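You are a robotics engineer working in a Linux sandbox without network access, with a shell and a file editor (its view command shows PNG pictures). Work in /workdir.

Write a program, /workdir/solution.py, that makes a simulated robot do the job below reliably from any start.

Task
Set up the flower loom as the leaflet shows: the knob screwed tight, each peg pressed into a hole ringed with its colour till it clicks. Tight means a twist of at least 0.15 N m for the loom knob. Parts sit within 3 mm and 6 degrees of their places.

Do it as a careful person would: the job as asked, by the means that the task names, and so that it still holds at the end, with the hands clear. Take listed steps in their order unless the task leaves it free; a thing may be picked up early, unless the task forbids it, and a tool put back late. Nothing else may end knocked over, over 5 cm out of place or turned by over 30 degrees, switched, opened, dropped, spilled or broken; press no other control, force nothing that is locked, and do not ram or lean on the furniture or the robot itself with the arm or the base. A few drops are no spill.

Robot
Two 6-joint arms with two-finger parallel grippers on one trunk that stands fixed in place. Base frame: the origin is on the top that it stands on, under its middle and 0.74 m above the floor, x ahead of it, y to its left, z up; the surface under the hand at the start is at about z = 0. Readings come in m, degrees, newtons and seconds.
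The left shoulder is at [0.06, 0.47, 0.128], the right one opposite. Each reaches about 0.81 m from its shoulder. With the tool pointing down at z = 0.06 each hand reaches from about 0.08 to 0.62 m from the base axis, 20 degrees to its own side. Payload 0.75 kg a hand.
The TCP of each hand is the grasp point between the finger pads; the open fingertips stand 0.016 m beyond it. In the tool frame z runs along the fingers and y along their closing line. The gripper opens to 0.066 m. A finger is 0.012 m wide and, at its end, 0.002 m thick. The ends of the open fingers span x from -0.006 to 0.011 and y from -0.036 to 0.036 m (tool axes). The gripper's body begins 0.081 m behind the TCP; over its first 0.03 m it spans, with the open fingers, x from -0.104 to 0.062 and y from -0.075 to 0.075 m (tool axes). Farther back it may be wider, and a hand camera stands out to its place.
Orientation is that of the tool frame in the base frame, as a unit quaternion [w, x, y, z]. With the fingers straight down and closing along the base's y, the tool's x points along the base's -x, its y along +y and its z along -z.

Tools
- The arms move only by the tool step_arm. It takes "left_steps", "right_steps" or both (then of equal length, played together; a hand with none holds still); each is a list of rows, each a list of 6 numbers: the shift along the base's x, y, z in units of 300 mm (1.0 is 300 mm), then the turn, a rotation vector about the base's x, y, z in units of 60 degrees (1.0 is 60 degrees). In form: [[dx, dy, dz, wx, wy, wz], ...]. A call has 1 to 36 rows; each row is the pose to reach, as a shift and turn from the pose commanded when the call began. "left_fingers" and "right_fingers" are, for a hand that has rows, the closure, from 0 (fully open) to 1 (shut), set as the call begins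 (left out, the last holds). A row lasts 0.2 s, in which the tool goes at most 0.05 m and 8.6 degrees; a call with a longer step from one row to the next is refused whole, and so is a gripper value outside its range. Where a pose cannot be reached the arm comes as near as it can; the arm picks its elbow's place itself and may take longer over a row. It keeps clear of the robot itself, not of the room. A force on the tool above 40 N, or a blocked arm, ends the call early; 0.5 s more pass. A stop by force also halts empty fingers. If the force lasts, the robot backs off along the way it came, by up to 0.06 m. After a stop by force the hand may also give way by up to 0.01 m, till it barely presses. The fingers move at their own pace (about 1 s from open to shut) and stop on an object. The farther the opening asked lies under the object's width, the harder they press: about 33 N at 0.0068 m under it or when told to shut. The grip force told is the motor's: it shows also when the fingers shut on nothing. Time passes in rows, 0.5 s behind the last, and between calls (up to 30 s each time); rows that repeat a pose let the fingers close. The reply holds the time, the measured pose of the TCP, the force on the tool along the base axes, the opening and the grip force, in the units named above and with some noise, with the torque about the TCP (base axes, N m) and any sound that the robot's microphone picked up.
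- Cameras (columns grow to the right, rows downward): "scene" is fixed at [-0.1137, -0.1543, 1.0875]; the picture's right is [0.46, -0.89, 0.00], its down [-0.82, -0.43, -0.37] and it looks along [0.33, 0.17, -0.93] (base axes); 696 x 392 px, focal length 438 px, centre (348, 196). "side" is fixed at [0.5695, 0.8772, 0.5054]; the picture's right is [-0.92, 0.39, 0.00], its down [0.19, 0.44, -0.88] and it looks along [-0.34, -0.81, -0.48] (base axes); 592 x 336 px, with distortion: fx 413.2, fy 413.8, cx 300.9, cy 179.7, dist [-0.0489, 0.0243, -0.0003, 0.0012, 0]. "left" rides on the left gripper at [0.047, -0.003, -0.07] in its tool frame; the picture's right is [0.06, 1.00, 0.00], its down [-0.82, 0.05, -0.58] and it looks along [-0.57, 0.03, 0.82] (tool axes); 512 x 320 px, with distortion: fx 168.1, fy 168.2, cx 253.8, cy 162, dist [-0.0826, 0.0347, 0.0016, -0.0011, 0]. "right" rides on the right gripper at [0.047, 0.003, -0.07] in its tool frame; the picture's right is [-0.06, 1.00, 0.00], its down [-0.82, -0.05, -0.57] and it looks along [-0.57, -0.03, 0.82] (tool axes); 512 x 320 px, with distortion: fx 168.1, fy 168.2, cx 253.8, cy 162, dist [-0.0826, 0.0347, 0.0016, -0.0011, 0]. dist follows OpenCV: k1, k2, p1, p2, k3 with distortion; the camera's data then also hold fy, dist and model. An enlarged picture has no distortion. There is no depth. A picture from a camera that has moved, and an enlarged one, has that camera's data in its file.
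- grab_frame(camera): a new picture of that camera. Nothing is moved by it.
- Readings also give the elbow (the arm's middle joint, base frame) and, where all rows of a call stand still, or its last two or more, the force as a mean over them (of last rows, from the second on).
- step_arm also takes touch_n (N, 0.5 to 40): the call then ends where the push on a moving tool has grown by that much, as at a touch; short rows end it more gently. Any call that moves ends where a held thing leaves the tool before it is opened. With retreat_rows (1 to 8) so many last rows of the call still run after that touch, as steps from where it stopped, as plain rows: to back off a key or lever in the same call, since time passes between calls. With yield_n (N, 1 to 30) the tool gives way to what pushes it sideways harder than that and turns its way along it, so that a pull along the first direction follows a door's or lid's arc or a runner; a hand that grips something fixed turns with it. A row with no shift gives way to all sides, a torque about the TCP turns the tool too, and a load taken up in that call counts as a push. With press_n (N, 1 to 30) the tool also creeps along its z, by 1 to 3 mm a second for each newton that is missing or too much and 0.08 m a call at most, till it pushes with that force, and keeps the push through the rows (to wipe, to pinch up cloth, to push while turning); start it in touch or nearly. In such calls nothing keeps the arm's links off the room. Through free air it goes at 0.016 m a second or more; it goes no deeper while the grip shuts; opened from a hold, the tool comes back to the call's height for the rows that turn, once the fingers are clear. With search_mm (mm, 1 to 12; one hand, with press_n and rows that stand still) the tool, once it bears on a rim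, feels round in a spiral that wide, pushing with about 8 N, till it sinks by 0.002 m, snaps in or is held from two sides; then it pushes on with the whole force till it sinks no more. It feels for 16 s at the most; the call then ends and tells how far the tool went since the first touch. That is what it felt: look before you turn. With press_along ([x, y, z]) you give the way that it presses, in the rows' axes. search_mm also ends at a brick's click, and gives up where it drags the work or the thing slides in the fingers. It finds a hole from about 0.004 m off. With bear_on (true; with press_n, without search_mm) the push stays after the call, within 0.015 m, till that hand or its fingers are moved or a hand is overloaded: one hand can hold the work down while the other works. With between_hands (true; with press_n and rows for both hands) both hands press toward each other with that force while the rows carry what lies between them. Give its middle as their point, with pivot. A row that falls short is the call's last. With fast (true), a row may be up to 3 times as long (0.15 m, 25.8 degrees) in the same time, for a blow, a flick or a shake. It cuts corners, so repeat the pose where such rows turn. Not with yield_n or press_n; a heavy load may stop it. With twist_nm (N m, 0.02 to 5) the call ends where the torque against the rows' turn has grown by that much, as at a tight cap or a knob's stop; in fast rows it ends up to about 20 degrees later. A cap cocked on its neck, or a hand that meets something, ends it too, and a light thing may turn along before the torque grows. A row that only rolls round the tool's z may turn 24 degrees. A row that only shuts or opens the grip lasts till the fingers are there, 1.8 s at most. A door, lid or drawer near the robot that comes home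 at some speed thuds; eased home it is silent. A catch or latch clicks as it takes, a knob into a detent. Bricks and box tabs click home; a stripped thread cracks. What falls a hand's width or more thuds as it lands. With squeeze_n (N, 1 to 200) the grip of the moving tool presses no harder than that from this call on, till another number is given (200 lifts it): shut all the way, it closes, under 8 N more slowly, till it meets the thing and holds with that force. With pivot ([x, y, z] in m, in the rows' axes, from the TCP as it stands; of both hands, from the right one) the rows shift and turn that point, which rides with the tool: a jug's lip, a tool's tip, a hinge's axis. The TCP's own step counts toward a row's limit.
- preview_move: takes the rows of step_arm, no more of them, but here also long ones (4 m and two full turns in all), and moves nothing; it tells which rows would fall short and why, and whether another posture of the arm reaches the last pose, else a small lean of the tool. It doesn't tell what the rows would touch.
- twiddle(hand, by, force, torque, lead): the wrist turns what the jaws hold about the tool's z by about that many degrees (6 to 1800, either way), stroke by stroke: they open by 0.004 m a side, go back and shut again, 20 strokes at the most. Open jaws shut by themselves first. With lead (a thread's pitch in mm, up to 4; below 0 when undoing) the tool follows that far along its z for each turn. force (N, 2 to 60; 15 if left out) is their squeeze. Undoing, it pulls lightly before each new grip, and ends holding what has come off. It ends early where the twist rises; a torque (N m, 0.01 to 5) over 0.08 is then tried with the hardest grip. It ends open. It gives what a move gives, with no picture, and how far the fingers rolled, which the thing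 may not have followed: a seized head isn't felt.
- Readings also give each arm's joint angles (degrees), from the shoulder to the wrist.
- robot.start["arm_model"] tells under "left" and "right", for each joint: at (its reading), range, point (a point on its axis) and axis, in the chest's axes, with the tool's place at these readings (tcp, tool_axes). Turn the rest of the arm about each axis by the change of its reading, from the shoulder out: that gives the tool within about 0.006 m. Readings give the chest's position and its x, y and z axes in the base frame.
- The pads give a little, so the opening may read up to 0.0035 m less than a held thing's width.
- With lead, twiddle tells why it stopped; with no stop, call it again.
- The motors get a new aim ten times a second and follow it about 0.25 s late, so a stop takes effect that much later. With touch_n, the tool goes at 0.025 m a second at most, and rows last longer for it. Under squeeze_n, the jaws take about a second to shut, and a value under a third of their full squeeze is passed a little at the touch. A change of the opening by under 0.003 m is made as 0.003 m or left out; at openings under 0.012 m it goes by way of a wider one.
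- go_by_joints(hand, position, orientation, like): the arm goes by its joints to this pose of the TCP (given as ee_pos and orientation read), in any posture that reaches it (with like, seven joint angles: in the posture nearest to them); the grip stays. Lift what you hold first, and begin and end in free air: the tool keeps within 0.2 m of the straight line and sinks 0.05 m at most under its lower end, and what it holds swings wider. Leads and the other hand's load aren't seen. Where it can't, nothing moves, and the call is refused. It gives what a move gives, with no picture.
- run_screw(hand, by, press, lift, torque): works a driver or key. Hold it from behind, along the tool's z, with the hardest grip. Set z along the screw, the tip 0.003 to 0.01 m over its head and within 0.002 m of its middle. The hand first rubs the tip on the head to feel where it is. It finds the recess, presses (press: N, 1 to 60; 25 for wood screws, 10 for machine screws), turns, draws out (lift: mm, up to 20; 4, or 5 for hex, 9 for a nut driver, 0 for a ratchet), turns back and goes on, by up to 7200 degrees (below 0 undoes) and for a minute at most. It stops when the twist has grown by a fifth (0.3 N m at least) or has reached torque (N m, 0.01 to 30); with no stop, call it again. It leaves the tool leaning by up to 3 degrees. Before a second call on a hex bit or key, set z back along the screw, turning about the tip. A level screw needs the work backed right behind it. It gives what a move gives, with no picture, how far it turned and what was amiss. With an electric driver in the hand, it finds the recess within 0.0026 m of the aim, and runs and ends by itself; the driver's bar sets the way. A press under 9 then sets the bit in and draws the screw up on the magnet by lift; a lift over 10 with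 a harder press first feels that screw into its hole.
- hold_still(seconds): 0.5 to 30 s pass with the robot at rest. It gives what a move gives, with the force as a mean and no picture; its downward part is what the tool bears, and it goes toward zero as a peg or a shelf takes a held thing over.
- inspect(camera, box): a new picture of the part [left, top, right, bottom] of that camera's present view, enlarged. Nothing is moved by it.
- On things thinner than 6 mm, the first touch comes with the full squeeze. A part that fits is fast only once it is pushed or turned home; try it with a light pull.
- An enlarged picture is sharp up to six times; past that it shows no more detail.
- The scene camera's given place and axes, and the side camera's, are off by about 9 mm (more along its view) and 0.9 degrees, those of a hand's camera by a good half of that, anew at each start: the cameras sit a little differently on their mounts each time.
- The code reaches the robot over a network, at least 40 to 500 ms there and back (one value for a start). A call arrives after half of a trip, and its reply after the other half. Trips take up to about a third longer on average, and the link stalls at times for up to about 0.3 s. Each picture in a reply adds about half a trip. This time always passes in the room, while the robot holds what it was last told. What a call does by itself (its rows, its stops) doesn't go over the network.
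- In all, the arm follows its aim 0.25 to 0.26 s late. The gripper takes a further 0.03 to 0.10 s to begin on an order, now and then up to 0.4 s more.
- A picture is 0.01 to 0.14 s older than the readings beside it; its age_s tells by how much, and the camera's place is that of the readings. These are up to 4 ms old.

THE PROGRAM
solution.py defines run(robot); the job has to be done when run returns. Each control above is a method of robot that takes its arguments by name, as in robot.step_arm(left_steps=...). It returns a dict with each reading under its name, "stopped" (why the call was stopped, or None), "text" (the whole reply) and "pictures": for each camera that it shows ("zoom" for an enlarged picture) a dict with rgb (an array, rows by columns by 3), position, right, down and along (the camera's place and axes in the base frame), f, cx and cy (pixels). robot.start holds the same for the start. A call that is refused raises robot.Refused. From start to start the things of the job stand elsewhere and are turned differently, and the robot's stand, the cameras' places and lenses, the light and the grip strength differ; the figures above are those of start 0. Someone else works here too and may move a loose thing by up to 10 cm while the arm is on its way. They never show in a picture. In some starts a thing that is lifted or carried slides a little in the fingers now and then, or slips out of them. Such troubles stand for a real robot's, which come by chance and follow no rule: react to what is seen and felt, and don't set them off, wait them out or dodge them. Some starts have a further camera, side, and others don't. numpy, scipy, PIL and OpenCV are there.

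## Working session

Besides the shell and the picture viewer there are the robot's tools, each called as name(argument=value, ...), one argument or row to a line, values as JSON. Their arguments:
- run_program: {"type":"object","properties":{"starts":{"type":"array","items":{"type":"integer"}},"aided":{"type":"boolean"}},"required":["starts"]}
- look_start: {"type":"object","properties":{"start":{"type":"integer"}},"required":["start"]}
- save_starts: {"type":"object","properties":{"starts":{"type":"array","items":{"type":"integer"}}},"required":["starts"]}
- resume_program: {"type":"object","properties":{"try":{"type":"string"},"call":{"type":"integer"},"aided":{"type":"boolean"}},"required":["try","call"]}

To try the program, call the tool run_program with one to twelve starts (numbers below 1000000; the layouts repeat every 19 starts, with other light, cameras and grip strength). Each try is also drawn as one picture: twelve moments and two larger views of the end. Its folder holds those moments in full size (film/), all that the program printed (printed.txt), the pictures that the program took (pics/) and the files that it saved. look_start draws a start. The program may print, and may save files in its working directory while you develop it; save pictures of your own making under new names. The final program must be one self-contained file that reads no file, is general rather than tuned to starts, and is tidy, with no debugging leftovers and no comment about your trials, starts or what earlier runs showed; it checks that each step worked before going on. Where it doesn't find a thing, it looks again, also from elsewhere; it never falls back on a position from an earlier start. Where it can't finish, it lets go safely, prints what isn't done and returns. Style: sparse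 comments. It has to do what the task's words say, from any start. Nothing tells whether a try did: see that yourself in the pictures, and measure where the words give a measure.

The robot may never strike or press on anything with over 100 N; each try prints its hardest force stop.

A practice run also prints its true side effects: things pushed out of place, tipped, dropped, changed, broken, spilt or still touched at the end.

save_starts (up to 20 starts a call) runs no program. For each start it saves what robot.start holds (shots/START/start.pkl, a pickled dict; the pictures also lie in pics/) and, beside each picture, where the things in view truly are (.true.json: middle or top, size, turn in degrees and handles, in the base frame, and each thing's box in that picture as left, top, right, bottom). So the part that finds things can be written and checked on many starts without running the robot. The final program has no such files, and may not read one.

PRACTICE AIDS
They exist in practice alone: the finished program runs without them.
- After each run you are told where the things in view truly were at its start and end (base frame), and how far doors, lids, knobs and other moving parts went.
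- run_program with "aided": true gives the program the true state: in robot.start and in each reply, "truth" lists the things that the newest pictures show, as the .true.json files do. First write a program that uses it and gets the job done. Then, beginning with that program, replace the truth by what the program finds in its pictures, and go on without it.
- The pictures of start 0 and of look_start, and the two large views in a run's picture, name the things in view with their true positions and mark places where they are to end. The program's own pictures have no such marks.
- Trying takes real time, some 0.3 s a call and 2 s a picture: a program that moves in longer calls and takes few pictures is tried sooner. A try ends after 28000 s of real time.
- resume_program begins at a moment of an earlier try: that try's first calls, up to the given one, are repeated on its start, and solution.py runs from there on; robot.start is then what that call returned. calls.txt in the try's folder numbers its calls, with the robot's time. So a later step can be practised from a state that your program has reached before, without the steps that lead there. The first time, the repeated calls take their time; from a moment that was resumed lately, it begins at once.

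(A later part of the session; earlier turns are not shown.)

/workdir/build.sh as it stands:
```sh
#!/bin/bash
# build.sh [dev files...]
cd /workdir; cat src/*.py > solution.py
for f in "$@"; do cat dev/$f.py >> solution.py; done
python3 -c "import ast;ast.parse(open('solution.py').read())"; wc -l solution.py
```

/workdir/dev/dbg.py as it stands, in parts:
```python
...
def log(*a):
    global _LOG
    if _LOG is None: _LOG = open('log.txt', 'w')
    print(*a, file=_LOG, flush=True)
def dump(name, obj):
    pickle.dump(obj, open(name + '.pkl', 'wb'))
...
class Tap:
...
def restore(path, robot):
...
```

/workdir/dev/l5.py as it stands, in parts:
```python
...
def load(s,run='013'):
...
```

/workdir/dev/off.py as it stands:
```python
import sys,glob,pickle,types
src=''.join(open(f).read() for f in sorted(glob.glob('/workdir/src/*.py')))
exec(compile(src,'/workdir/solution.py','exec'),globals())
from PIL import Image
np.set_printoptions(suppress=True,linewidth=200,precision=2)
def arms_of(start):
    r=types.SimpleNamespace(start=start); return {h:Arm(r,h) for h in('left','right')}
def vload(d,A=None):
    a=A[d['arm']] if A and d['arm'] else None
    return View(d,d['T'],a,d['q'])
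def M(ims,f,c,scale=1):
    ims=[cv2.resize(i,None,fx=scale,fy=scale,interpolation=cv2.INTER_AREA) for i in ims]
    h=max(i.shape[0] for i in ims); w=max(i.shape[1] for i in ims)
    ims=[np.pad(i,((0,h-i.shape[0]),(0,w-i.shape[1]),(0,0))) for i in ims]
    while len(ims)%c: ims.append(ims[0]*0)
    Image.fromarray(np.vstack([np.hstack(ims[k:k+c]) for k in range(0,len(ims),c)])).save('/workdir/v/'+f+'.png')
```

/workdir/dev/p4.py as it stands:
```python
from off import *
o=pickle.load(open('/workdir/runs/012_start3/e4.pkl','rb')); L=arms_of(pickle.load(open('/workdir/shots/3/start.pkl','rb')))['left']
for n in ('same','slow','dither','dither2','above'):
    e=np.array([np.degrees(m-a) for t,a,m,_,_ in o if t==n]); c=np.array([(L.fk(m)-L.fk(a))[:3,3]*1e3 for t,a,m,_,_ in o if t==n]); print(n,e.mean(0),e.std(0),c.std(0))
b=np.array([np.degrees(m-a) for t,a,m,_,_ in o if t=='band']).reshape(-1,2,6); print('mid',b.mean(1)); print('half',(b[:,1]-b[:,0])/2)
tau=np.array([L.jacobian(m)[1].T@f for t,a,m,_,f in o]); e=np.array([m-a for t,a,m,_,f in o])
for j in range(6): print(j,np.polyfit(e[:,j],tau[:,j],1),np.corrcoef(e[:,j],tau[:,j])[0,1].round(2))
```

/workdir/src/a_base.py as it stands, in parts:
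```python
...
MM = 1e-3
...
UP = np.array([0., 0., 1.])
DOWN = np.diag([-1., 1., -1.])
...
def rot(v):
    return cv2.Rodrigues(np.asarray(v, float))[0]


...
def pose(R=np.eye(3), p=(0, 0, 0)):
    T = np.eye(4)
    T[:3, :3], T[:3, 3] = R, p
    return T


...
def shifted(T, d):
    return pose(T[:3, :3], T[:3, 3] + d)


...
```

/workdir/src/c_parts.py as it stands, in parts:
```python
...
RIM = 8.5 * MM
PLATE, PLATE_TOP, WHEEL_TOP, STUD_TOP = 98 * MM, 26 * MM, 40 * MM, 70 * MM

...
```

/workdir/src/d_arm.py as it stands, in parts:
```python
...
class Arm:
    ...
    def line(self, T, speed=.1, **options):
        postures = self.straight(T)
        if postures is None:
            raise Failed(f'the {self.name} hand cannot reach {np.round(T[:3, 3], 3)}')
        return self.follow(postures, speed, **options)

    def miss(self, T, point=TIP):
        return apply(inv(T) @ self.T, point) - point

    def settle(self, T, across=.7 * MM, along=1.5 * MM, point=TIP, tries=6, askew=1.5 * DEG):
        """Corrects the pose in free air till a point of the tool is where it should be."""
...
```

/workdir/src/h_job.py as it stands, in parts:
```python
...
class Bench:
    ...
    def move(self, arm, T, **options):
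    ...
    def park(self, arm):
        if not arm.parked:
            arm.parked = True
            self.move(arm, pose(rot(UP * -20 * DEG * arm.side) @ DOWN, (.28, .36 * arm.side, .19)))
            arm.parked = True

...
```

run_program(
  starts=[0,3,8,15],
)

```text
start 0: the program ran to its end; ended at 338 s after 202 calls; force stops 0; side effects: flower loom knob is still touched; picture: runs/015_start0/film.png
truly, at the start (base frame, m): loom base middle [0.306, 0.009, 0.035], turned -107.0 degrees; loom ring middle [0.418, 0.292, 0.013], turned 171.0 degrees; loom disc middle [0.4, -0.213, 0.021], turned -15.0 degrees; loom knob middle [0.462, -0.316, 0.016], turned 44.0 degrees; loom peg middle [0.174, -0.169, 0.006], turned 8.0 degrees; loom peg middle [0.428, 0.431, 0.01], turned -56.0 degrees; loom peg middle [0.13, 0.282, 0.006], turned -138.0 degrees; loom peg middle [0.377, -0.304, 0.012], turned -106.0 degrees; loom peg middle [0.375, 0.434, 0.009], turned 58.0 degrees; loom peg middle [0.261, -0.24, 0.012], turned -6.0 degrees; loom peg middle [0.347, -0.419, 0.006], turned 77.0 degrees; loom peg middle [0.242, 0.208, 0.006], turned -2.0 degrees; loom peg middle [0.139, 0.202, 0.006], turned 10.0 degrees; loom peg middle [0.31, -0.303, 0.012], turned -13.0 degrees; loom peg middle [0.305, 0.246, 0.012], turned -180.0 degrees; loom peg middle [0.091, -0.227, 0.006], turned 129.0 degrees
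truly, at the end (base frame, m): loom base middle [0.307, 0.009, 0.035], turned -107.0 degrees; loom ring middle [0.307, 0.009, 0.035], turned 163.0 degrees; loom disc middle [0.307, 0.009, 0.043], turned -17.0 degrees; loom knob middle [0.307, 0.01, 0.08], turned 78.0 degrees; loom peg middle [0.174, -0.169, 0.006], turned 8.0 degrees; loom peg middle [0.428, 0.431, 0.01], turned -55.0 degrees; loom peg middle [0.13, 0.282, 0.006], turned -138.0 degrees; loom peg middle [0.377, -0.304, 0.012], turned -106.0 degrees; loom peg middle [0.375, 0.434, 0.009], turned 50.0 degrees; loom peg middle [0.261, -0.24, 0.012], turned -6.0 degrees; loom peg middle [0.347, -0.419, 0.006], turned 77.0 degrees; loom peg middle [0.242, 0.208, 0.006], turned -2.0 degrees; loom peg middle [0.139, 0.202, 0.006], turned 10.0 degrees; loom peg middle [0.31, -0.303, 0.012], turned -13.0 degrees; loom peg middle [0.305, 0.246, 0.012], turned 180.0 degrees; loom peg middle [0.091, -0.227, 0.006], turned 129.0 degrees

start 3: the program ran to its end; ended at 410 s after 195 calls; force stops 0; side effects: flower loom knob is still touched; picture: runs/015_start3/film.png
truly, at the start (base frame, m): loom base middle [0.213, -0.037, 0.035], turned -7.0 degrees; loom ring middle [0.456, 0.326, 0.013], turned 128.0 degrees; loom disc middle [0.411, -0.275, 0.021], turned 177.0 degrees; loom knob middle [0.296, -0.227, 0.014], turned 179.0 degrees; loom peg middle [0.045, -0.162, 0.006], turned -32.0 degrees; loom peg middle [0.269, 0.213, 0.012], turned -6.0 degrees; loom peg middle [0.079, 0.187, 0.006], turned 91.0 degrees; loom peg middle [0.396, -0.447, 0.01], turned -14.0 degrees; loom peg middle [0.246, 0.376, 0.012], turned -86.0 degrees; loom peg middle [0.415, -0.407, 0.012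], turned 154.0 degrees; loom peg middle [0.264, -0.469, 0.006], turned -122.0 degrees; loom peg middle [0.164, 0.377, 0.006], turned -107.0 degrees; loom peg middle [0.124, 0.202, 0.006], turned 121.0 degrees; loom peg middle [0.465, -0.41, 0.01], turned -59.0 degrees; loom peg middle [0.242, 0.215, 0.032], turned -91.0 degrees; loom peg middle [0.069, -0.239, 0.006], turned -149.0 degrees
truly, at the end (base frame, m): loom base middle [0.213, -0.037, 0.035], turned -7.0 degrees; loom ring middle [0.213, -0.037, 0.035], turned 83.0 degrees; loom disc middle [0.213, -0.038, 0.043], turned -97.0 degrees; loom knob middle [0.213, -0.037, 0.075], turned -171.0 degrees; loom peg middle [0.045, -0.162, 0.006], turned -32.0 degrees; loom peg middle [0.268, 0.213, 0.012], turned -6.0 degrees; loom peg middle [0.079, 0.187, 0.006], turned 91.0 degrees; loom peg middle [0.396, -0.447, 0.01], turned -14.0 degrees; loom peg middle [0.246, 0.376, 0.012], turned -86.0 degrees; loom peg middle [0.415, -0.407, 0.012], turned 154.0 degrees; loom peg middle [0.264, -0.469, 0.006], turned -122.0 degrees; loom peg middle [0.164, 0.377, 0.006], turned -107.0 degrees; loom peg middle [0.124, 0.202, 0.006], turned 121.0 degrees; loom peg middle [0.465, -0.41, 0.01], turned -60.0 degrees; loom peg middle [0.241, 0.215, 0.032], turned -91.0 degrees; loom peg middle [0.069, -0.239, 0.006], turned -149.0 degrees

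start 8: the program ran to its end; ended at 429 s after 202 calls; force stops 0; side effects: flower loom knob is still touched; picture: runs/015_start8/film.png
truly, at the start (base frame, m): loom base middle [0.389, -0.062, 0.035], turned 10.0 degrees; loom ring middle [0.424, 0.315, 0.013], turned 23.0 degrees; loom disc middle [0.429, -0.314, 0.021], turned 77.0 degrees; loom knob middle [0.359, -0.48, 0.016], turned 153.0 degrees; loom peg middle [0.11, -0.28, 0.006], turned -28.0 degrees; loom peg middle [0.358, 0.178, 0.012], turned 55.0 degrees; loom peg middle [0.116, 0.124, 0.006], turned 116.0 degrees; loom peg middle [0.321, -0.349, 0.012], turned 1.0 degrees; loom peg middle [0.235, 0.335, 0.008], turned 143.0 degrees; loom peg middle [0.5, -0.499, 0.006], turned -83.0 degrees; loom peg middle [0.215, -0.444, 0.006], turned -171.0 degrees; loom peg middle [0.457, 0.11, 0.01], turned -22.0 degrees; loom peg middle [0.168, 0.147, 0.006], turned 98.0 degrees; loom peg middle [0.401, -0.449, 0.012], turned -60.0 degrees; loom peg middle [0.317, 0.164, 0.012], turned -155.0 degrees; loom peg middle [0.174, -0.27, 0.006], turned 56.0 degrees
truly, at the end (base frame, m): loom base middle [0.389, -0.062, 0.035], turned 10.0 degrees; loom ring middle [0.389, -0.061, 0.035], turned 10.0 degrees; loom disc middle [0.389, -0.062, 0.043], turned 100.0 degrees; loom knob middle [0.389, -0.062, 0.075], turned -156.0 degrees; loom peg middle [0.11, -0.28, 0.006], turned -28.0 degrees; loom peg middle [0.358, 0.178, 0.012], turned 55.0 degrees; loom peg middle [0.116, 0.124, 0.006], turned 116.0 degrees; loom peg middle [0.321, -0.349, 0.012], turned 0.0 degrees; loom peg middle [0.235, 0.335, 0.008], turned 144.0 degrees; loom peg middle [0.5, -0.499, 0.006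], turned -83.0 degrees; loom peg middle [0.215, -0.444, 0.006], turned -171.0 degrees; loom peg middle [0.457, 0.11, 0.01], turned -21.0 degrees; loom peg middle [0.168, 0.147, 0.006], turned 98.0 degrees; loom peg middle [0.402, -0.451, 0.012], turned -60.0 degrees; loom peg middle [0.317, 0.164, 0.012], turned -155.0 degrees; loom peg middle [0.174, -0.27, 0.006], turned 56.0 degrees

start 15: the program ran to its end; ended at 244 s after 138 calls; force stops 0; side effects: none; picture: runs/015_start15/film.png
truly, at the start (base frame, m): loom base middle [0.396, 0.019, 0.035], turned 111.0 degrees; loom ring middle [0.465, 0.356, 0.013], turned 17.0 degrees; loom disc middle [0.384, -0.256, 0.021], turned -54.0 degrees; loom knob middle [0.322, -0.377, 0.016], turned -77.0 degrees; loom peg middle [0.058, -0.178, 0.006], turned -146.0 degrees; loom peg middle [0.24, 0.434, 0.009], turned 114.0 degrees; loom peg middle [0.23, 0.203, 0.006], turned -87.0 degrees; loom peg middle [0.216, -0.396, 0.01], turned -121.0 degrees; loom peg middle [0.352, 0.209, 0.01], turned -118.0 degrees; loom peg middle [0.464, -0.365, 0.012], turned -167.0 degrees; loom peg middle [0.286, -0.173, 0.008], turned 17.0 degrees; loom peg middle [0.262, 0.281, 0.012], turned 0.0 degrees; loom peg middle [0.133, 0.199, 0.006], turned -49.0 degrees; loom peg middle [0.524, -0.197, 0.006], turned 4.0 degrees; loom peg middle [0.284, 0.248, 0.032], turned -90.0 degrees; loom peg middle [0.1, -0.227, 0.006], turned 165.0 degrees
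truly, at the end (base frame, m): loom base middle [0.396, 0.018, 0.035], turned 110.0 degrees; loom ring middle [0.397, 0.018, 0.035], turned 20.0 degrees; loom disc middle [0.384, -0.256, 0.021], turned -54.0 degrees; loom knob middle [0.322, -0.377, 0.016], turned -77.0 degrees; loom peg middle [0.058, -0.178, 0.006], turned -146.0 degrees; loom peg middle [0.24, 0.434, 0.009], turned 119.0 degrees; loom peg middle [0.23, 0.203, 0.006], turned -87.0 degrees; loom peg middle [0.216, -0.396, 0.01], turned -121.0 degrees; loom peg middle [0.352, 0.209, 0.01], turned -119.0 degrees; loom peg middle [0.464, -0.365, 0.012], turned -167.0 degrees; loom peg middle [0.286, -0.173, 0.008], turned 17.0 degrees; loom peg middle [0.262, 0.281, 0.012], turned 0.0 degrees; loom peg middle [0.133, 0.199, 0.006], turned -49.0 degrees; loom peg middle [0.524, -0.197, 0.006], turned 4.0 degrees; loom peg middle [0.284, 0.248, 0.032], turned -90.0 degrees; loom peg middle [0.1, -0.227, 0.006], turned 165.0 degrees
failed the right arm cannot carry the disc to the base
```

```bash
cd /workdir/runs; grep -v "   trace" 015_start0/log.txt | cut -c1-170 | tr -s ' '; echo; grep -v "   trace" 015_start8/log.txt | cut -c1-170 | tr -s ' ' | tail -32;  grep -v "   trace" 015_start3/log.txt | cut -c1-170 | tr -s ' ' | tail -11
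```

```text
 131.9 16 [ 451.6 -313.4 14.5]
 131.9 saved a call 92
 167.6 base left 2 [304.2 6. 0.9] -16.47 0.95
 173.7 studied ring [415.3 289.7 19.9] 0.07 -8.58
 180.5 take ring [1.8 0.3 0.9]
 182.5 width 25.9 [1.3 0.8 0.9]
 184.7 in hand [ 0.5 1. 0.5 -0.6 -0.1 0. ]
 189.9 in hand [-0. 0. 0.4 -0.3 0.1 -0. ]
 202.8 settled False [ 1.5 -0. 19.1 -0.5 -0.3 0.4]
 202.8 in hand [-0.1 0. 0.2 -0.3 -0.2 -0.1]
 204.5 0.01 [ 0.9 -0.5 10.4 -0.3 -0.1 0.2] [-2.3 6.2 1.7] 
 205.8 0.01 [ 1.3 -0.4 9.3 0. -0.2 -0. ] [-6.4 10.6 0.9] 
 207.0 0.0 [ 1.2 -0.6 5.7 -0.2 -0.3 -0. ] [ 1.1 -2.1 2.6] 
 208.2 0 [ 1.6 -0.6 3.1 -0.2 -0.4 -0. ] [-0.6 2. 6.6] 
 209.3 -0.0 [ 1.7 -1. 0.9 -0.2 -0.4 0. ] [-0.9 2.4 8.2] 
 209.3 in hand [ 0. 0.1 0.7 -0.3 0.6 -0.1]
 217.4 studied ring [305.3 5.1 42. ] 0.43 -16.58
 217.4 seat [ 1. -0.9 1.1 -0.2 0.4 -0.1]
 221.3 saved b call 130
 227.3 base right 2 [293.5 10.3 2.5] -17.1 0.84
 232.3 studied disc [ 388.8 -210.9 20.4] 0.4 7.48
 250.8 take disc [-1.5 1.7 0.4]
 252.8 width 28.9 [-1.3 1.4 0.9]
 255.2 in hand [-1.1 1. 0. 0. 0.1 -0. ]
 259.7 in hand [-0. -0. -0. -0.1 -0. -0. ]
 272.0 settled False [-2. 1. 51.9 0.1 -0.1 0.1]
 272.0 in hand [-0. 0. 0. 0. -0. 0.]
 273.9 0.04 [-0.6 0. 43.7 0.2 -0.1 0.2] [-0.1 1.9 3.3] 
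 276.3 0.01 [ 0.9 -0. 27.3 0.9 -0.4 0.3] [-1.5 -2.4 21.9] 
 277.7 0.0 [ 1. 0. 27.1 1.1 -0.5 0.5] [-2.9 -6.3 27.3] 
 278.8 0 [ 1.5 -0.3 2.4 0.2 -0. 0.4] [1.5 1.9 4.5] 
 280.0 -0.0 [ 1.4 -0.2 0.9 0.3 -0. 0.3] [0.9 1.9 9.7] 
 280.0 in hand [-0.3 -0.2 0.3 0. 0.5 0.6]
 288.9 studied disc [294.4 11.3 44. ] 0.56 5.64
 288.9 seat [0.9 0.9 1.5 0.4 0.4 0.2]
 292.6 saved c call 175
 299.9 studied disc [294.8 11.3 44.5] 0.61 5.64
 310.0 knob 3 [ 451.7 -313.2 14.8] [ -1.3 -1.1 -100. ] 0.84
 318.4 take knob [-0.8 -0.7 -0.6]
 320.2 width 26.7 [-0.5 -0.6 -0.1]
 322.4 knob in hand [ 0.6 0.6 10.1] [ -0.3 -0.2 100. ] [-0. 2. 12.] [-0.4 -5.6 99.8] 0.64
 327.8 knob in hand [ 0.6 0.6 10.1] [ -0.3 -0.2 100. ] [ 1.1 0.2 10.1] [ 0.2 -0.6 100. ] 0.45
 334.5 True 0 [-0.2 0.9 -0.2] [2.1 3.3 2.8] 
 335.6 True -3 [0.4 1. 3.6] [2.6 3.7 4.2] 
 336.8 True -6 [0.1 0.9 3.9] [2.2 4.3 9.8] 
 338.0 True -9 [0.2 0.8 4.1] [-2.1 -4.7 8.4] 
 338.0 saved d call 202

 268.2 in hand [ 0. 0. -0.1 0. 0.4 -0. ]
 280.0 studied ring [387.3 -64.5 42.6] 0.14 9.93
 280.0 seat [-0.2 0.7 1.9 -0.1 0.1 0.1]
 285.3 saved b call 130
 292.3 base right 2 [388.7 -60.7 0.5] 8.96 0.86
 299.3 studied disc [ 428. -312.6 20. ] 0.05 9.18
 319.4 take disc [ 0.1 -0.3 0.9]
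 321.5 width 29.0 [0.1 0.2 1. ]
 324.2 in hand [-0.2 0.6 -0. 0. -0.3 -0. ]
 329.7 in hand [-0. 0. -0. -0. 0. 0.]
 345.1 settled False [-0.1 1.1 47.2 -0. 0.2 -0.1]
 345.1 in hand [ 0. 0. 0. 0. 0. -0.]
 347.4 0.04 [-0.6 0.6 40.1 0. 0.2 0.2] [ 9.8 12.1 0.9] 
 350.1 0.01 [ 0.1 0.4 11.1 -0. -0.3 0.3] [1.5 0.8 3.1] 
 351.6 0.0 [-0. 0.2 6.1 0. -0.3 0.4] [1.6 1.2 3.1] 
 353.1 0 [ 0.1 0.4 1.9 -0. -0.3 0.3] [0.4 0.6 3.1] 
 354.7 -0.0 [ 0.3 0.3 1.5 -0. -0.3 0.5] [0. 1.5 9.3] 
 354.7 in hand [-0. -0. 0.1 -0. 0.4 0. ]
 365.5 studied disc [389. -60.1 42.6] 0.26 31.83
 365.5 seat [ 0.4 0.6 2.1 -0.1 0.2 0.4]
 369.9 saved c call 174
 377.0 studied disc [389. -60.2 42. ] 0.14 31.84
 390.4 knob 3 [ 357.6 -478.9 15.1] [ 3.9 4.8 -99.8] 0.83
 407.3 take knob [-0.7 -1. 0.8]
 409.4 width 27.1 [-0.1 -0.9 1.5]
 411.9 knob in hand [0.1 0.9 8.5] [ -0.2 0.4 100. ] [0.4 0.5 8.6] [ 0.4 -1.8 100. ] 0.89
 419.2 knob in hand [0.1 0.9 8.5] [ -0.2 0.4 100. ] [0.7 0.6 7. ] [ 1.1 1.8 100. ] 0.44
 423.6 True 0 [0.6 1.9 2.8] [-4.4 -2.3 1.1] 
 425.1 True -3 [0.6 1.2 4.8] [2.2 2.9 3.4] 
 426.7 True -6 [0.3 0.8 7.1] [0.1 0.3 7.3] 
 428.2 True -9 [0.2 0.8 7.2] [ 2. 2.5 11.8] 
 428.2 saved d call 202
 354.9 studied disc [224.4 -41.2 43.5] 0.1 104.44
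 367.0 knob 3 [ 305.1 -231.7 13.2] [ -0.8 -35.6 -93.5] 0.72
 382.2 take knob [ 0.5 0. -0.8]
 384.5 width 26.8 [ 0.3 -0.1 -0.6]
 387.1 knob in hand [-0.3 0.1 10.6] [ 0. 0.1 100. ] [-0.2 0. 10.4] [ -0. 0.1 100. ] 0.39
 391.6 knob in hand [-0.3 0.1 10.6] [ 0. 0.1 100. ] [-0. -0.1 10.1] [ 1. -1.6 100. ] 0.43
 404.4 True 0 [ 0.2 -1.9 -1.6] [1.5 2.2 4.5] 
 405.9 True -3 [-0.5 -0.7 1.8] [0.9 2.1 3.8] 
 407.4 True -6 [-0.5 -0.3 4.5] [0.2 2.2 4.2] 
 408.9 True -9 [-0.3 0.6 7. ] [0.8 1.3 3.5] 
 408.9 saved d call 195
```

```bash
cd /workdir; sed -i 's/98 \* MM, 26 \* MM, 40 \* MM, 70 \* MM/98 * MM, 28 * MM, 42 * MM, 70 * MM/' src/c_parts.py
cat > dev/e7.py <<'E'
def run(robot):
    r = Tap(robot); J = restore('/workdir/runs/015_start0/c.pkl', r); rec = []
    rng = np.random.default_rng(1)
    for a in J.arms:
        play = a.play
        def spy(aims, *k, a=a, play=play, **o):
            before = a.motors.copy(), a.aim.copy(), a.slack.copy(); out = play(aims, *k, **o)
            rec.append((a.name, *before, np.array(aims), a.motors.copy())); return out
        a.play = spy
        for k in range(7):
            T = pose(rot(UP*rng.uniform(-1, 1))@DOWN, [rng.uniform(.2, .4), a.side*rng.uniform(0, .12), .12])
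            J.move(a, shifted(T, UP*.03)); a.line(T, .05); ms = [a.miss(T)*1e3]
            for i in range(6):
                a.settle(T, .01*MM, tries=1); ms.append(a.miss(T)*1e3)
            a.line(shifted(T, -UP*.012), .03); ms.append(a.miss(shifted(T, -UP*.012))*1e3)
            log(a.name[0], ' | '.join(' '.join('%4.1f' % x for x in m) for m in ms))
        J.park(a)
    dump('rec', rec)
E
./build.sh dbg e7
```

```text
1512 solution.py
```

resume_program(
  try="015_start0",
  call=175,
)

```text
start 0: the program ran to its end; ended at 538 s after 128 calls; force stops 0; side effects: none; picture: runs/016_start0/film.png
truly, at the start (base frame, m): loom base middle [0.306, 0.009, 0.035], turned -107.0 degrees; loom ring middle [0.418, 0.292, 0.013], turned 171.0 degrees; loom disc middle [0.4, -0.213, 0.021], turned -15.0 degrees; loom knob middle [0.462, -0.316, 0.016], turned 44.0 degrees; loom peg middle [0.174, -0.169, 0.006], turned 8.0 degrees; loom peg middle [0.428, 0.431, 0.01], turned -56.0 degrees; loom peg middle [0.13, 0.282, 0.006], turned -138.0 degrees; loom peg middle [0.377, -0.304, 0.012], turned -106.0 degrees; loom peg middle [0.375, 0.434, 0.009], turned 58.0 degrees; loom peg middle [0.261, -0.24, 0.012], turned -6.0 degrees; loom peg middle [0.347, -0.419, 0.006], turned 77.0 degrees; loom peg middle [0.242, 0.208, 0.006], turned -2.0 degrees; loom peg middle [0.139, 0.202, 0.006], turned 10.0 degrees; loom peg middle [0.31, -0.303, 0.012], turned -13.0 degrees; loom peg middle [0.305, 0.246, 0.012], turned -180.0 degrees; loom peg middle [0.091, -0.227, 0.006], turned 129.0 degrees
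truly, at the end (base frame, m): loom base middle [0.307, 0.009, 0.035], turned -107.0 degrees; loom ring middle [0.307, 0.009, 0.035], turned 163.0 degrees; loom disc middle [0.307, 0.009, 0.043], turned -17.0 degrees; loom knob middle [0.462, -0.316, 0.016], turned 44.0 degrees; loom peg middle [0.174, -0.169, 0.006], turned 8.0 degrees; loom peg middle [0.428, 0.431, 0.01], turned -55.0 degrees; loom peg middle [0.13, 0.282, 0.006], turned -138.0 degrees; loom peg middle [0.377, -0.304, 0.012], turned -106.0 degrees; loom peg middle [0.375, 0.434, 0.009], turned 50.0 degrees; loom peg middle [0.261, -0.24, 0.012], turned -6.0 degrees; loom peg middle [0.347, -0.419, 0.006], turned 77.0 degrees; loom peg middle [0.242, 0.208, 0.006], turned -2.0 degrees; loom peg middle [0.139, 0.202, 0.006], turned 10.0 degrees; loom peg middle [0.31, -0.303, 0.012], turned -13.0 degrees; loom peg middle [0.305, 0.246, 0.012], turned 180.0 degrees; loom peg middle [0.091, -0.227, 0.006], turned 129.0 degrees
```

```bash
cd /workdir; cat runs/016*/log.txt; cat > dev/t14.py <<'E'
from off import *
rec=pickle.load(open(glob.glob('/workdir/runs/016*/rec.pkl')[0],'rb'))
for n,m0,a0,s0,aims,m1 in rec[:28]:
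    print(len(aims),'daim',np.degrees(aims[-1]-a0),'dq',np.degrees(m1-m0),'err',np.degrees(m1-aims[-1]))
E
cd dev; python3 t14.py | tr -s ' '
```

```text
l  1.5 -0.1  0.2 | -0.8  0.6  2.1 | -0.4 -0.2 -2.4 |  0.6  0.3  0.4 |  0.2  0.5  1.0 | -2.6 -0.8  1.5 | -0.8  0.9  1.7 |  0.4 -0.2  1.1
l  0.2 -0.4  0.0 | -0.2  0.5  2.4 |  0.4  0.1 -3.0 |  0.0  0.7  0.8 |  0.4  0.4  2.5 |  0.0 -1.7 -2.9 | -1.6  0.9  2.1 | -0.1 -1.9 -2.1
l -1.4  0.7 -1.6 |  1.4 -0.7  1.4 |  1.3 -1.8  1.4 | -1.1  0.2  1.9 | -1.0  2.4  0.2 |  0.7 -0.5  0.8 |  0.4  0.4  0.1 | -0.5 -1.6 -1.3
l  0.2 -0.7 -0.3 |  0.9 -0.9  3.5 | -2.7  1.4 -2.8 |  0.4 -0.3  0.8 |  2.4 -0.4  1.3 |  2.1  0.7  3.0 | -3.7  0.3 -6.2 |  1.8  1.7 -0.0
l -0.4  0.4 -3.0 |  2.1  0.9  6.8 | -2.9 -2.2 -5.5 |  3.2  3.0  6.3 | -2.7 -2.4 -3.6 |  2.3  0.5  3.3 | -1.1 -0.1 -3.7 | -1.4  1.2 -0.5
l  0.8 -1.6 -0.5 | -0.5  1.1  2.3 | -2.0 -0.1 -1.6 |  2.2  0.1  0.7 |  1.6  1.2  0.4 | -0.8  1.1  0.0 | -1.6  0.4 -0.9 | -0.2 -2.2 -0.3
l  0.2  0.7 -0.5 |  1.7  0.7  2.6 | -2.6 -1.4 -3.6 |  0.9  0.6  2.2 | -2.1 -0.9 -2.5 |  0.8  0.3  2.4 |  0.7  0.1 -1.9 | -0.7 -1.1 -0.5
r  1.2  0.7 -0.6 |  0.3 -1.0  1.3 | -0.2 -1.2  2.7 | -3.1  3.3 -3.7 |  0.9 -2.5  1.6 |  0.6  2.4 -1.5 |  0.6 -2.3  0.6 | -0.6  1.1 -1.3
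r  0.1 -1.3 -0.7 |  0.3 -0.1  2.3 | -1.6  0.4 -2.4 |  2.2  0.7  1.5 | -0.1  0.3  2.1 | -2.0 -0.9 -2.6 |  2.1 -0.7  2.4 | -0.7  0.7 -1.0
r  1.8  0.9 -0.3 | -1.6 -1.5  2.5 |  0.2  3.4 -4.9 |  0.1 -3.8  3.5 |  1.0  3.9 -3.0 | -0.7 -2.8  1.8 | -1.9  0.2 -0.0 | -0.0  1.3 -0.8
r -1.6  0.9 -1.4 |  0.6  0.1  0.7 |  1.8 -2.2  2.1 | -1.5  2.8 -4.2 |  0.4 -0.1  2.6 | -1.3  1.4 -2.3 |  1.4 -3.4  2.7 |  0.0  0.6 -2.7
r -0.3  0.5 -1.2 | -0.6 -0.1  0.8 |  1.0 -0.2  1.3 |  1.4  0.3  2.2 | -1.0  1.1 -3.3 |  0.1 -1.2  2.0 | -3.7 -0.4 -3.0 |  2.2 -0.7  2.5
r  1.1  0.4 -1.8 | -0.9 -0.7  3.1 | -0.6  1.6 -2.5 |  0.6 -0.9  1.7 |  0.8  0.8 -1.9 |  0.2 -1.4  2.0 |  0.5  0.2 -1.7 | -0.9  0.5 -0.3
r -0.1 -0.8 -0.6 | -1.3 -2.0  3.4 |  1.1  4.9 -5.9 | -0.8 -3.8  3.7 |  0.9  2.8 -3.0 |  1.4 -2.5  3.8 |  0.5  2.4 -3.7 | -1.5 -0.5  0.9
15 daim [ 27.54 72.74 -95.98 0.03 23.44 48.98] dq [ 27.17 71.23 -92.99 0.33 22.25 48.41] err [-0. -0.9 3.11 0.02 -0.87 -0.22]
7 daim [ 0. -5.06 13.1 -0. -9.26 -0.01] dq [-0.01 -2.07 10.1 -0.08 -8.01 0.12] err [-0.01 2.09 0.11 -0.06 0.38 -0.08]
6 daim [-0.3 0. 0. -0.37 -0.16 0. ] dq [-0.19 -0.21 0.75 -0.13 -0.79 0.09] err [ 0.1 1.88 0.86 0.18 -0.25 0.01]
6 daim [ 0.31 -0.12 -0.87 0. 0.44 0. ] dq [ 0.15 -0.38 -0.14 -0.21 0.03 0.21] err [-0.06 1.62 1.59 -0.02 -0.66 0.22]
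6 daim [-0.26 1.86 0. 0.48 0.09 0. ] dq [-0.07 0.08 0.38 0.33 -0.07 -0.11] err [ 0.13 -0.16 1.98 -0.17 -0.82 0.11]
6 daim [ 0. 0. 0. -0.37 -0.43 0. ] dq [-0.04 0.44 -0.72 -0.03 0.54 -0.04] err [0.1 0.28 1.26 0.18 0.15 0.07]
6 daim [ 0.25 0. 0. -0.05 -0.11 0. ] dq [-0.15 0.24 -0.37 -0.02 -0.43 -0.17] err [-0.3 0.53 0.89 0.2 -0.17 -0.09]
6 daim [0.14 0. 0. 0. 0.76 0. ] dq [ 0.15 0.2 -0.32 -0.26 0.89 0.04] err [-0.29 0.72 0.57 -0.06 -0.04 -0.06]
5 daim [ 0.04 -2.51 4.33 0.49 -3.41 -0.2 ] dq [ 0.01 -0.8 3.7 0.4 -3.16 -0.03] err [-0.32 2.43 -0.06 -0.16 0.22 0.12]
11 daim [ 10.14 -24.79 35.54 -0.41 -10.36 60.58] dq [ 10.33 -25.65 36.08 -0.22 -10.66 60.2 ] err [-0.12 1.57 0.48 0.03 -0.08 -0.26]
7 daim [-0. 2.42 4.25 -0.07 -5.24 -0.01] dq [ 0.03 1.14 3.96 0. -5.16 0.09] err [-0.09 0.29 0.19 0.11 -0. -0.16]
6 daim [0. 0. 0. 0. 0.39 0. ] dq [ 0. 0.11 0.29 0.01 -0.13 0.01] err [-0.09 0.4 0.48 0.11 -0.52 -0.15]
6 daim [ 0. -1.58 -0.92 0. 0.15 0. ] dq [ 0.09 -0.37 -0.46 -0.09 0.46 0.2 ] err [-0.01 1.61 0.93 0.02 -0.21 0.06]
6 daim [-0.3 1.72 0.81 0.38 -0.44 0. ] dq [ 0. 0.38 0.13 -0.01 -0.01 -0.01] err [ 0.3 0.27 0.25 -0.37 0.22 0.04]
6 daim [-0.07 0. 0. 0.07 -0.14 0. ] dq [ 0.01 0.21 0. 0.02 -0.15 0.19] err [ 0.38 0.48 0.26 -0.42 0.21 0.23]
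6 daim [-0.09 -1.72 -0.73 0. 0. 0. ] dq [-0.34 -0.5 -0.26 0.42 -0.08 -0.48] err [ 0.13 1.7 0.73 -0. 0.13 -0.25]
6 daim [ 0.4 1.62 0.95 -0.51 0.38 0. ] dq [ 0.1 0.42 0.31 -0.31 0.37 0.19] err [-0.18 0.5 0.09 0.21 0.12 -0.06]
5 daim [ 0.12 0.31 1.45 0.03 -2.64 -0.21] dq [ 0.03 0.26 1.11 -0.03 -2.32 -0.09] err [-0.27 0.45 -0.24 0.15 0.44 0.06]
6 daim [ -3.29 -3.68 -5.06 0.16 7.34 -16.95] dq [ -3.13 -2.12 -4.89 -0.01 7.4 -17.12] err [-0.11 2.01 -0.07 -0.02 0.5 -0.11]
7 daim [ 0. 2.46 4.91 0.16 -5.54 -0. ] dq [ 0.08 0.53 5.15 0.01 -5.64 0.31] err [-0.03 0.09 0.17 -0.17 0.4 0.2 ]
6 daim [ 0.36 0.23 -0.75 0. -0.22 0. ] dq [ 0.32 0.55 -0.28 -0. -0.2 -0.01] err [-0.07 0.42 0.64 -0.17 0.41 0.2 ]
6 daim [-0.36 0. 0. 0. 0.5 0. ] dq [-0.04 0.04 -0.06 -0.01 -0.2 -0.14] err [ 0.25 0.46 0.58 -0.18 -0.28 0.06]
6 daim [-0.11 0. 0. 0. 0.41 0. ] dq [-0.27 0.05 0.01 0.03 0.6 -0.18] err [ 0.09 0.51 0.59 -0.15 -0.1 -0.12]
6 daim [ 0.33 -1.73 0.82 0.06 -0.51 0. ] dq [ 0.06 -0.43 0.35 -0.01 0.19 0.18] err [-0.17 1.81 0.12 -0.22 0.6 0.07]
6 daim [ 0.05 0. 0. 0. -0.54 0. ] dq [ 0.06 -0.1 0.28 0.2 -1.21 -0.14] err [-0.16 1.71 0.4 -0.03 -0.07 -0.07]
6 daim [ 0. 0. 0. -0.39 0.44 0. ] dq [ 0.02 -0.18 0.14 -0.07 0.09 0.09] err [-0.14 1.53 0.54 0.29 -0.42 0.01]
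5 daim [-0.03 2.24 1.02 -0.08 -1.85 0.31] dq [ 0.01 0.89 0.68 -0.35 -1.51 0.09] err [-0.09 0.18 0.2 0.02 -0.08 -0.21]
17 daim [ -7.08 6.57 -19.46 0.2 12.44 -98.83] dq [ -6.78 6.68 -18.64 0.07 12.32 -98.47] err [ 0.21 0.29 1.02 -0.1 -0.2 0.16]
```

```bash
cd /workdir/dev; cat e4.py; cat fr1.py | head -30; ls ../runs/01[012]*/; python3 p4.py 2>&1 | head -50 | cut -c1-200
```

```text
def run(robot):
    A = {h: Arm(robot, h) for h in ('left', 'right')}
    L, R = A['left'], A['right']
    for a in A.values(): a.anchor()
    R.follow([R.ik(pose(DOWN, [.25, -.35, .2]))])
    out = []; rng = np.random.default_rng(1)
    def rec(tag): out.append((tag, L.aim.copy(), L.motors.copy(), L.reply['t'], np.r_[L.reply.get('left_mean force', L.force), L.reply['left_ft_torque']]))
    T = pose(rot([-10*DEG,0,0])@rot(UP*100*DEG)@DOWN, [.3, 0, .16])
    L.follow([L.ik(T)]); q0 = L.aim.copy()
    P = np.array([.2, .9, .4, .3, .3, .3])*DEG
    up = L.polished(q0, shifted(L.fk(q0), UP*.012)) - q0
    methods = dict(
        same=lambda q: [q-P, q-3*P, q-3*P, q-P, q, q, q],
        slow=lambda q: [q-P, q-3*P, q-3*P, q-2*P, q-1.5*P, q-P, q-.6*P, q-.3*P, q, q, q],
        dither=lambda q: [q+P*[1,0,1,1,1,1]*k for k in (2.5, -2.2, 1.9, -1.6, 1.3, -1, .7, -.4, 0, 0)],
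        dither2=lambda q: [q+P*[1,.6,-1,1,1,1]*k for k in (2, 2, -1.6, -1.6, 1.2, 1.2, -.8, -.8, .4, .4, 0, 0)],
        above=lambda q: [q+up, q+up, q+up*.6, q+up*.3, q, q, q])
    for name, m in methods.items():
        for k in range(12):
            L.play(m(q0 + rng.normal(size=6)*.25*DEG)); rec(name)
    dump("e4", out)
    for p in ([.3, .2, .15], [.2, .3, .15], [.4, .15, .15], [.3, -.03, .1]):
        L.follow([L.ik(pose(DOWN, p))]); q0 = L.aim.copy()
        for s in (1, -1): L.play([q0+s*P*k for k in (-1, -3, -3, -2, -1, 0, 0, 0)]); rec('band')
    dump('e4', out)
from cal1 import *
for s in (0,4,9):
    D=pickle.load(open(f'/workdir/runs/004_start{s}/cal.pkl','rb')); a=Arm(None,'left',D['start'])
    L=D['log']['left'][-23:]
    tau=np.array([a.fk(l[1],True)[1].T@np.r_[l[3],l[4]] for l in L]); e=np.degrees([l[2]-l[0] for l in L])
    if s==4:
        for t,x in zip(tau,e): print(t,x)
    print([np.polyfit(e[3:,j],tau[3:,j],1) for j in range(6)])
../runs/010_start3/:
calls.txt
film
film.png
pics
printed.txt
solution.py

../runs/011_start3/:
calls.txt
film
film.png
pics
printed.txt
solution.py

../runs/012_start3/:
calls.txt
e4.pkl
film
film.png
pics
printed.txt
solution.py
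same [-0.13  0.25  0.28 -0.21 -0.21 -0.2 ] [0.06 0.13 0.21 0.09 0.15 0.16] [0.49 0.63 0.75]
slow [-0.12  0.32  0.25 -0.2  -0.21 -0.11] [0.02 0.11 0.11 0.12 0.13 0.15] [0.48 0.5  0.97]
dither [-0.03  0.79  0.51 -0.12  0.    0.05] [0.04 0.24 0.15 0.11 0.19 0.11] [0.33 0.56 2.57]
dither2 [-0.02  1.22  0.47 -0.02 -0.04 -0.06] [0.06 0.08 0.16 0.09 0.19 0.13] [0.66 0.55 1.24]
above [-0.02  1.1   0.13 -0.07  0.04  0.08] [0.1  0.22 0.17 0.11 0.16 0.12] [0.91 0.46 2.2 ]
mid [[-0.01  0.78  0.42  0.07 -0.05 -0.08]
 [-0.02  0.44  0.41  0.05  0.04 -0.12]
 [-0.01  1.15  0.65  0.03 -0.02 -0.13]
 [-0.01  1.09  0.65 -0.02 -0.2  -0.08]]
half [[ 0.09  0.43  0.48 -0.01  0.07  0.04]
 [ 0.03  0.3   0.52  0.19  0.09  0.02]
 [ 0.14  0.64  0.41 -0.   -0.08  0.17]
 [ 0.15  0.63  0.59  0.06 -0.17  0.26]]
0 [25.49 -0.07] 0.19
1 [90.23 -1.75] 0.59
2 [164.79  -1.69] 0.44
3 [12.25 -0.01] 0.26
4 [88.11 -0.21] 0.26
5 [ 2.85 -0.01] 0.29
```

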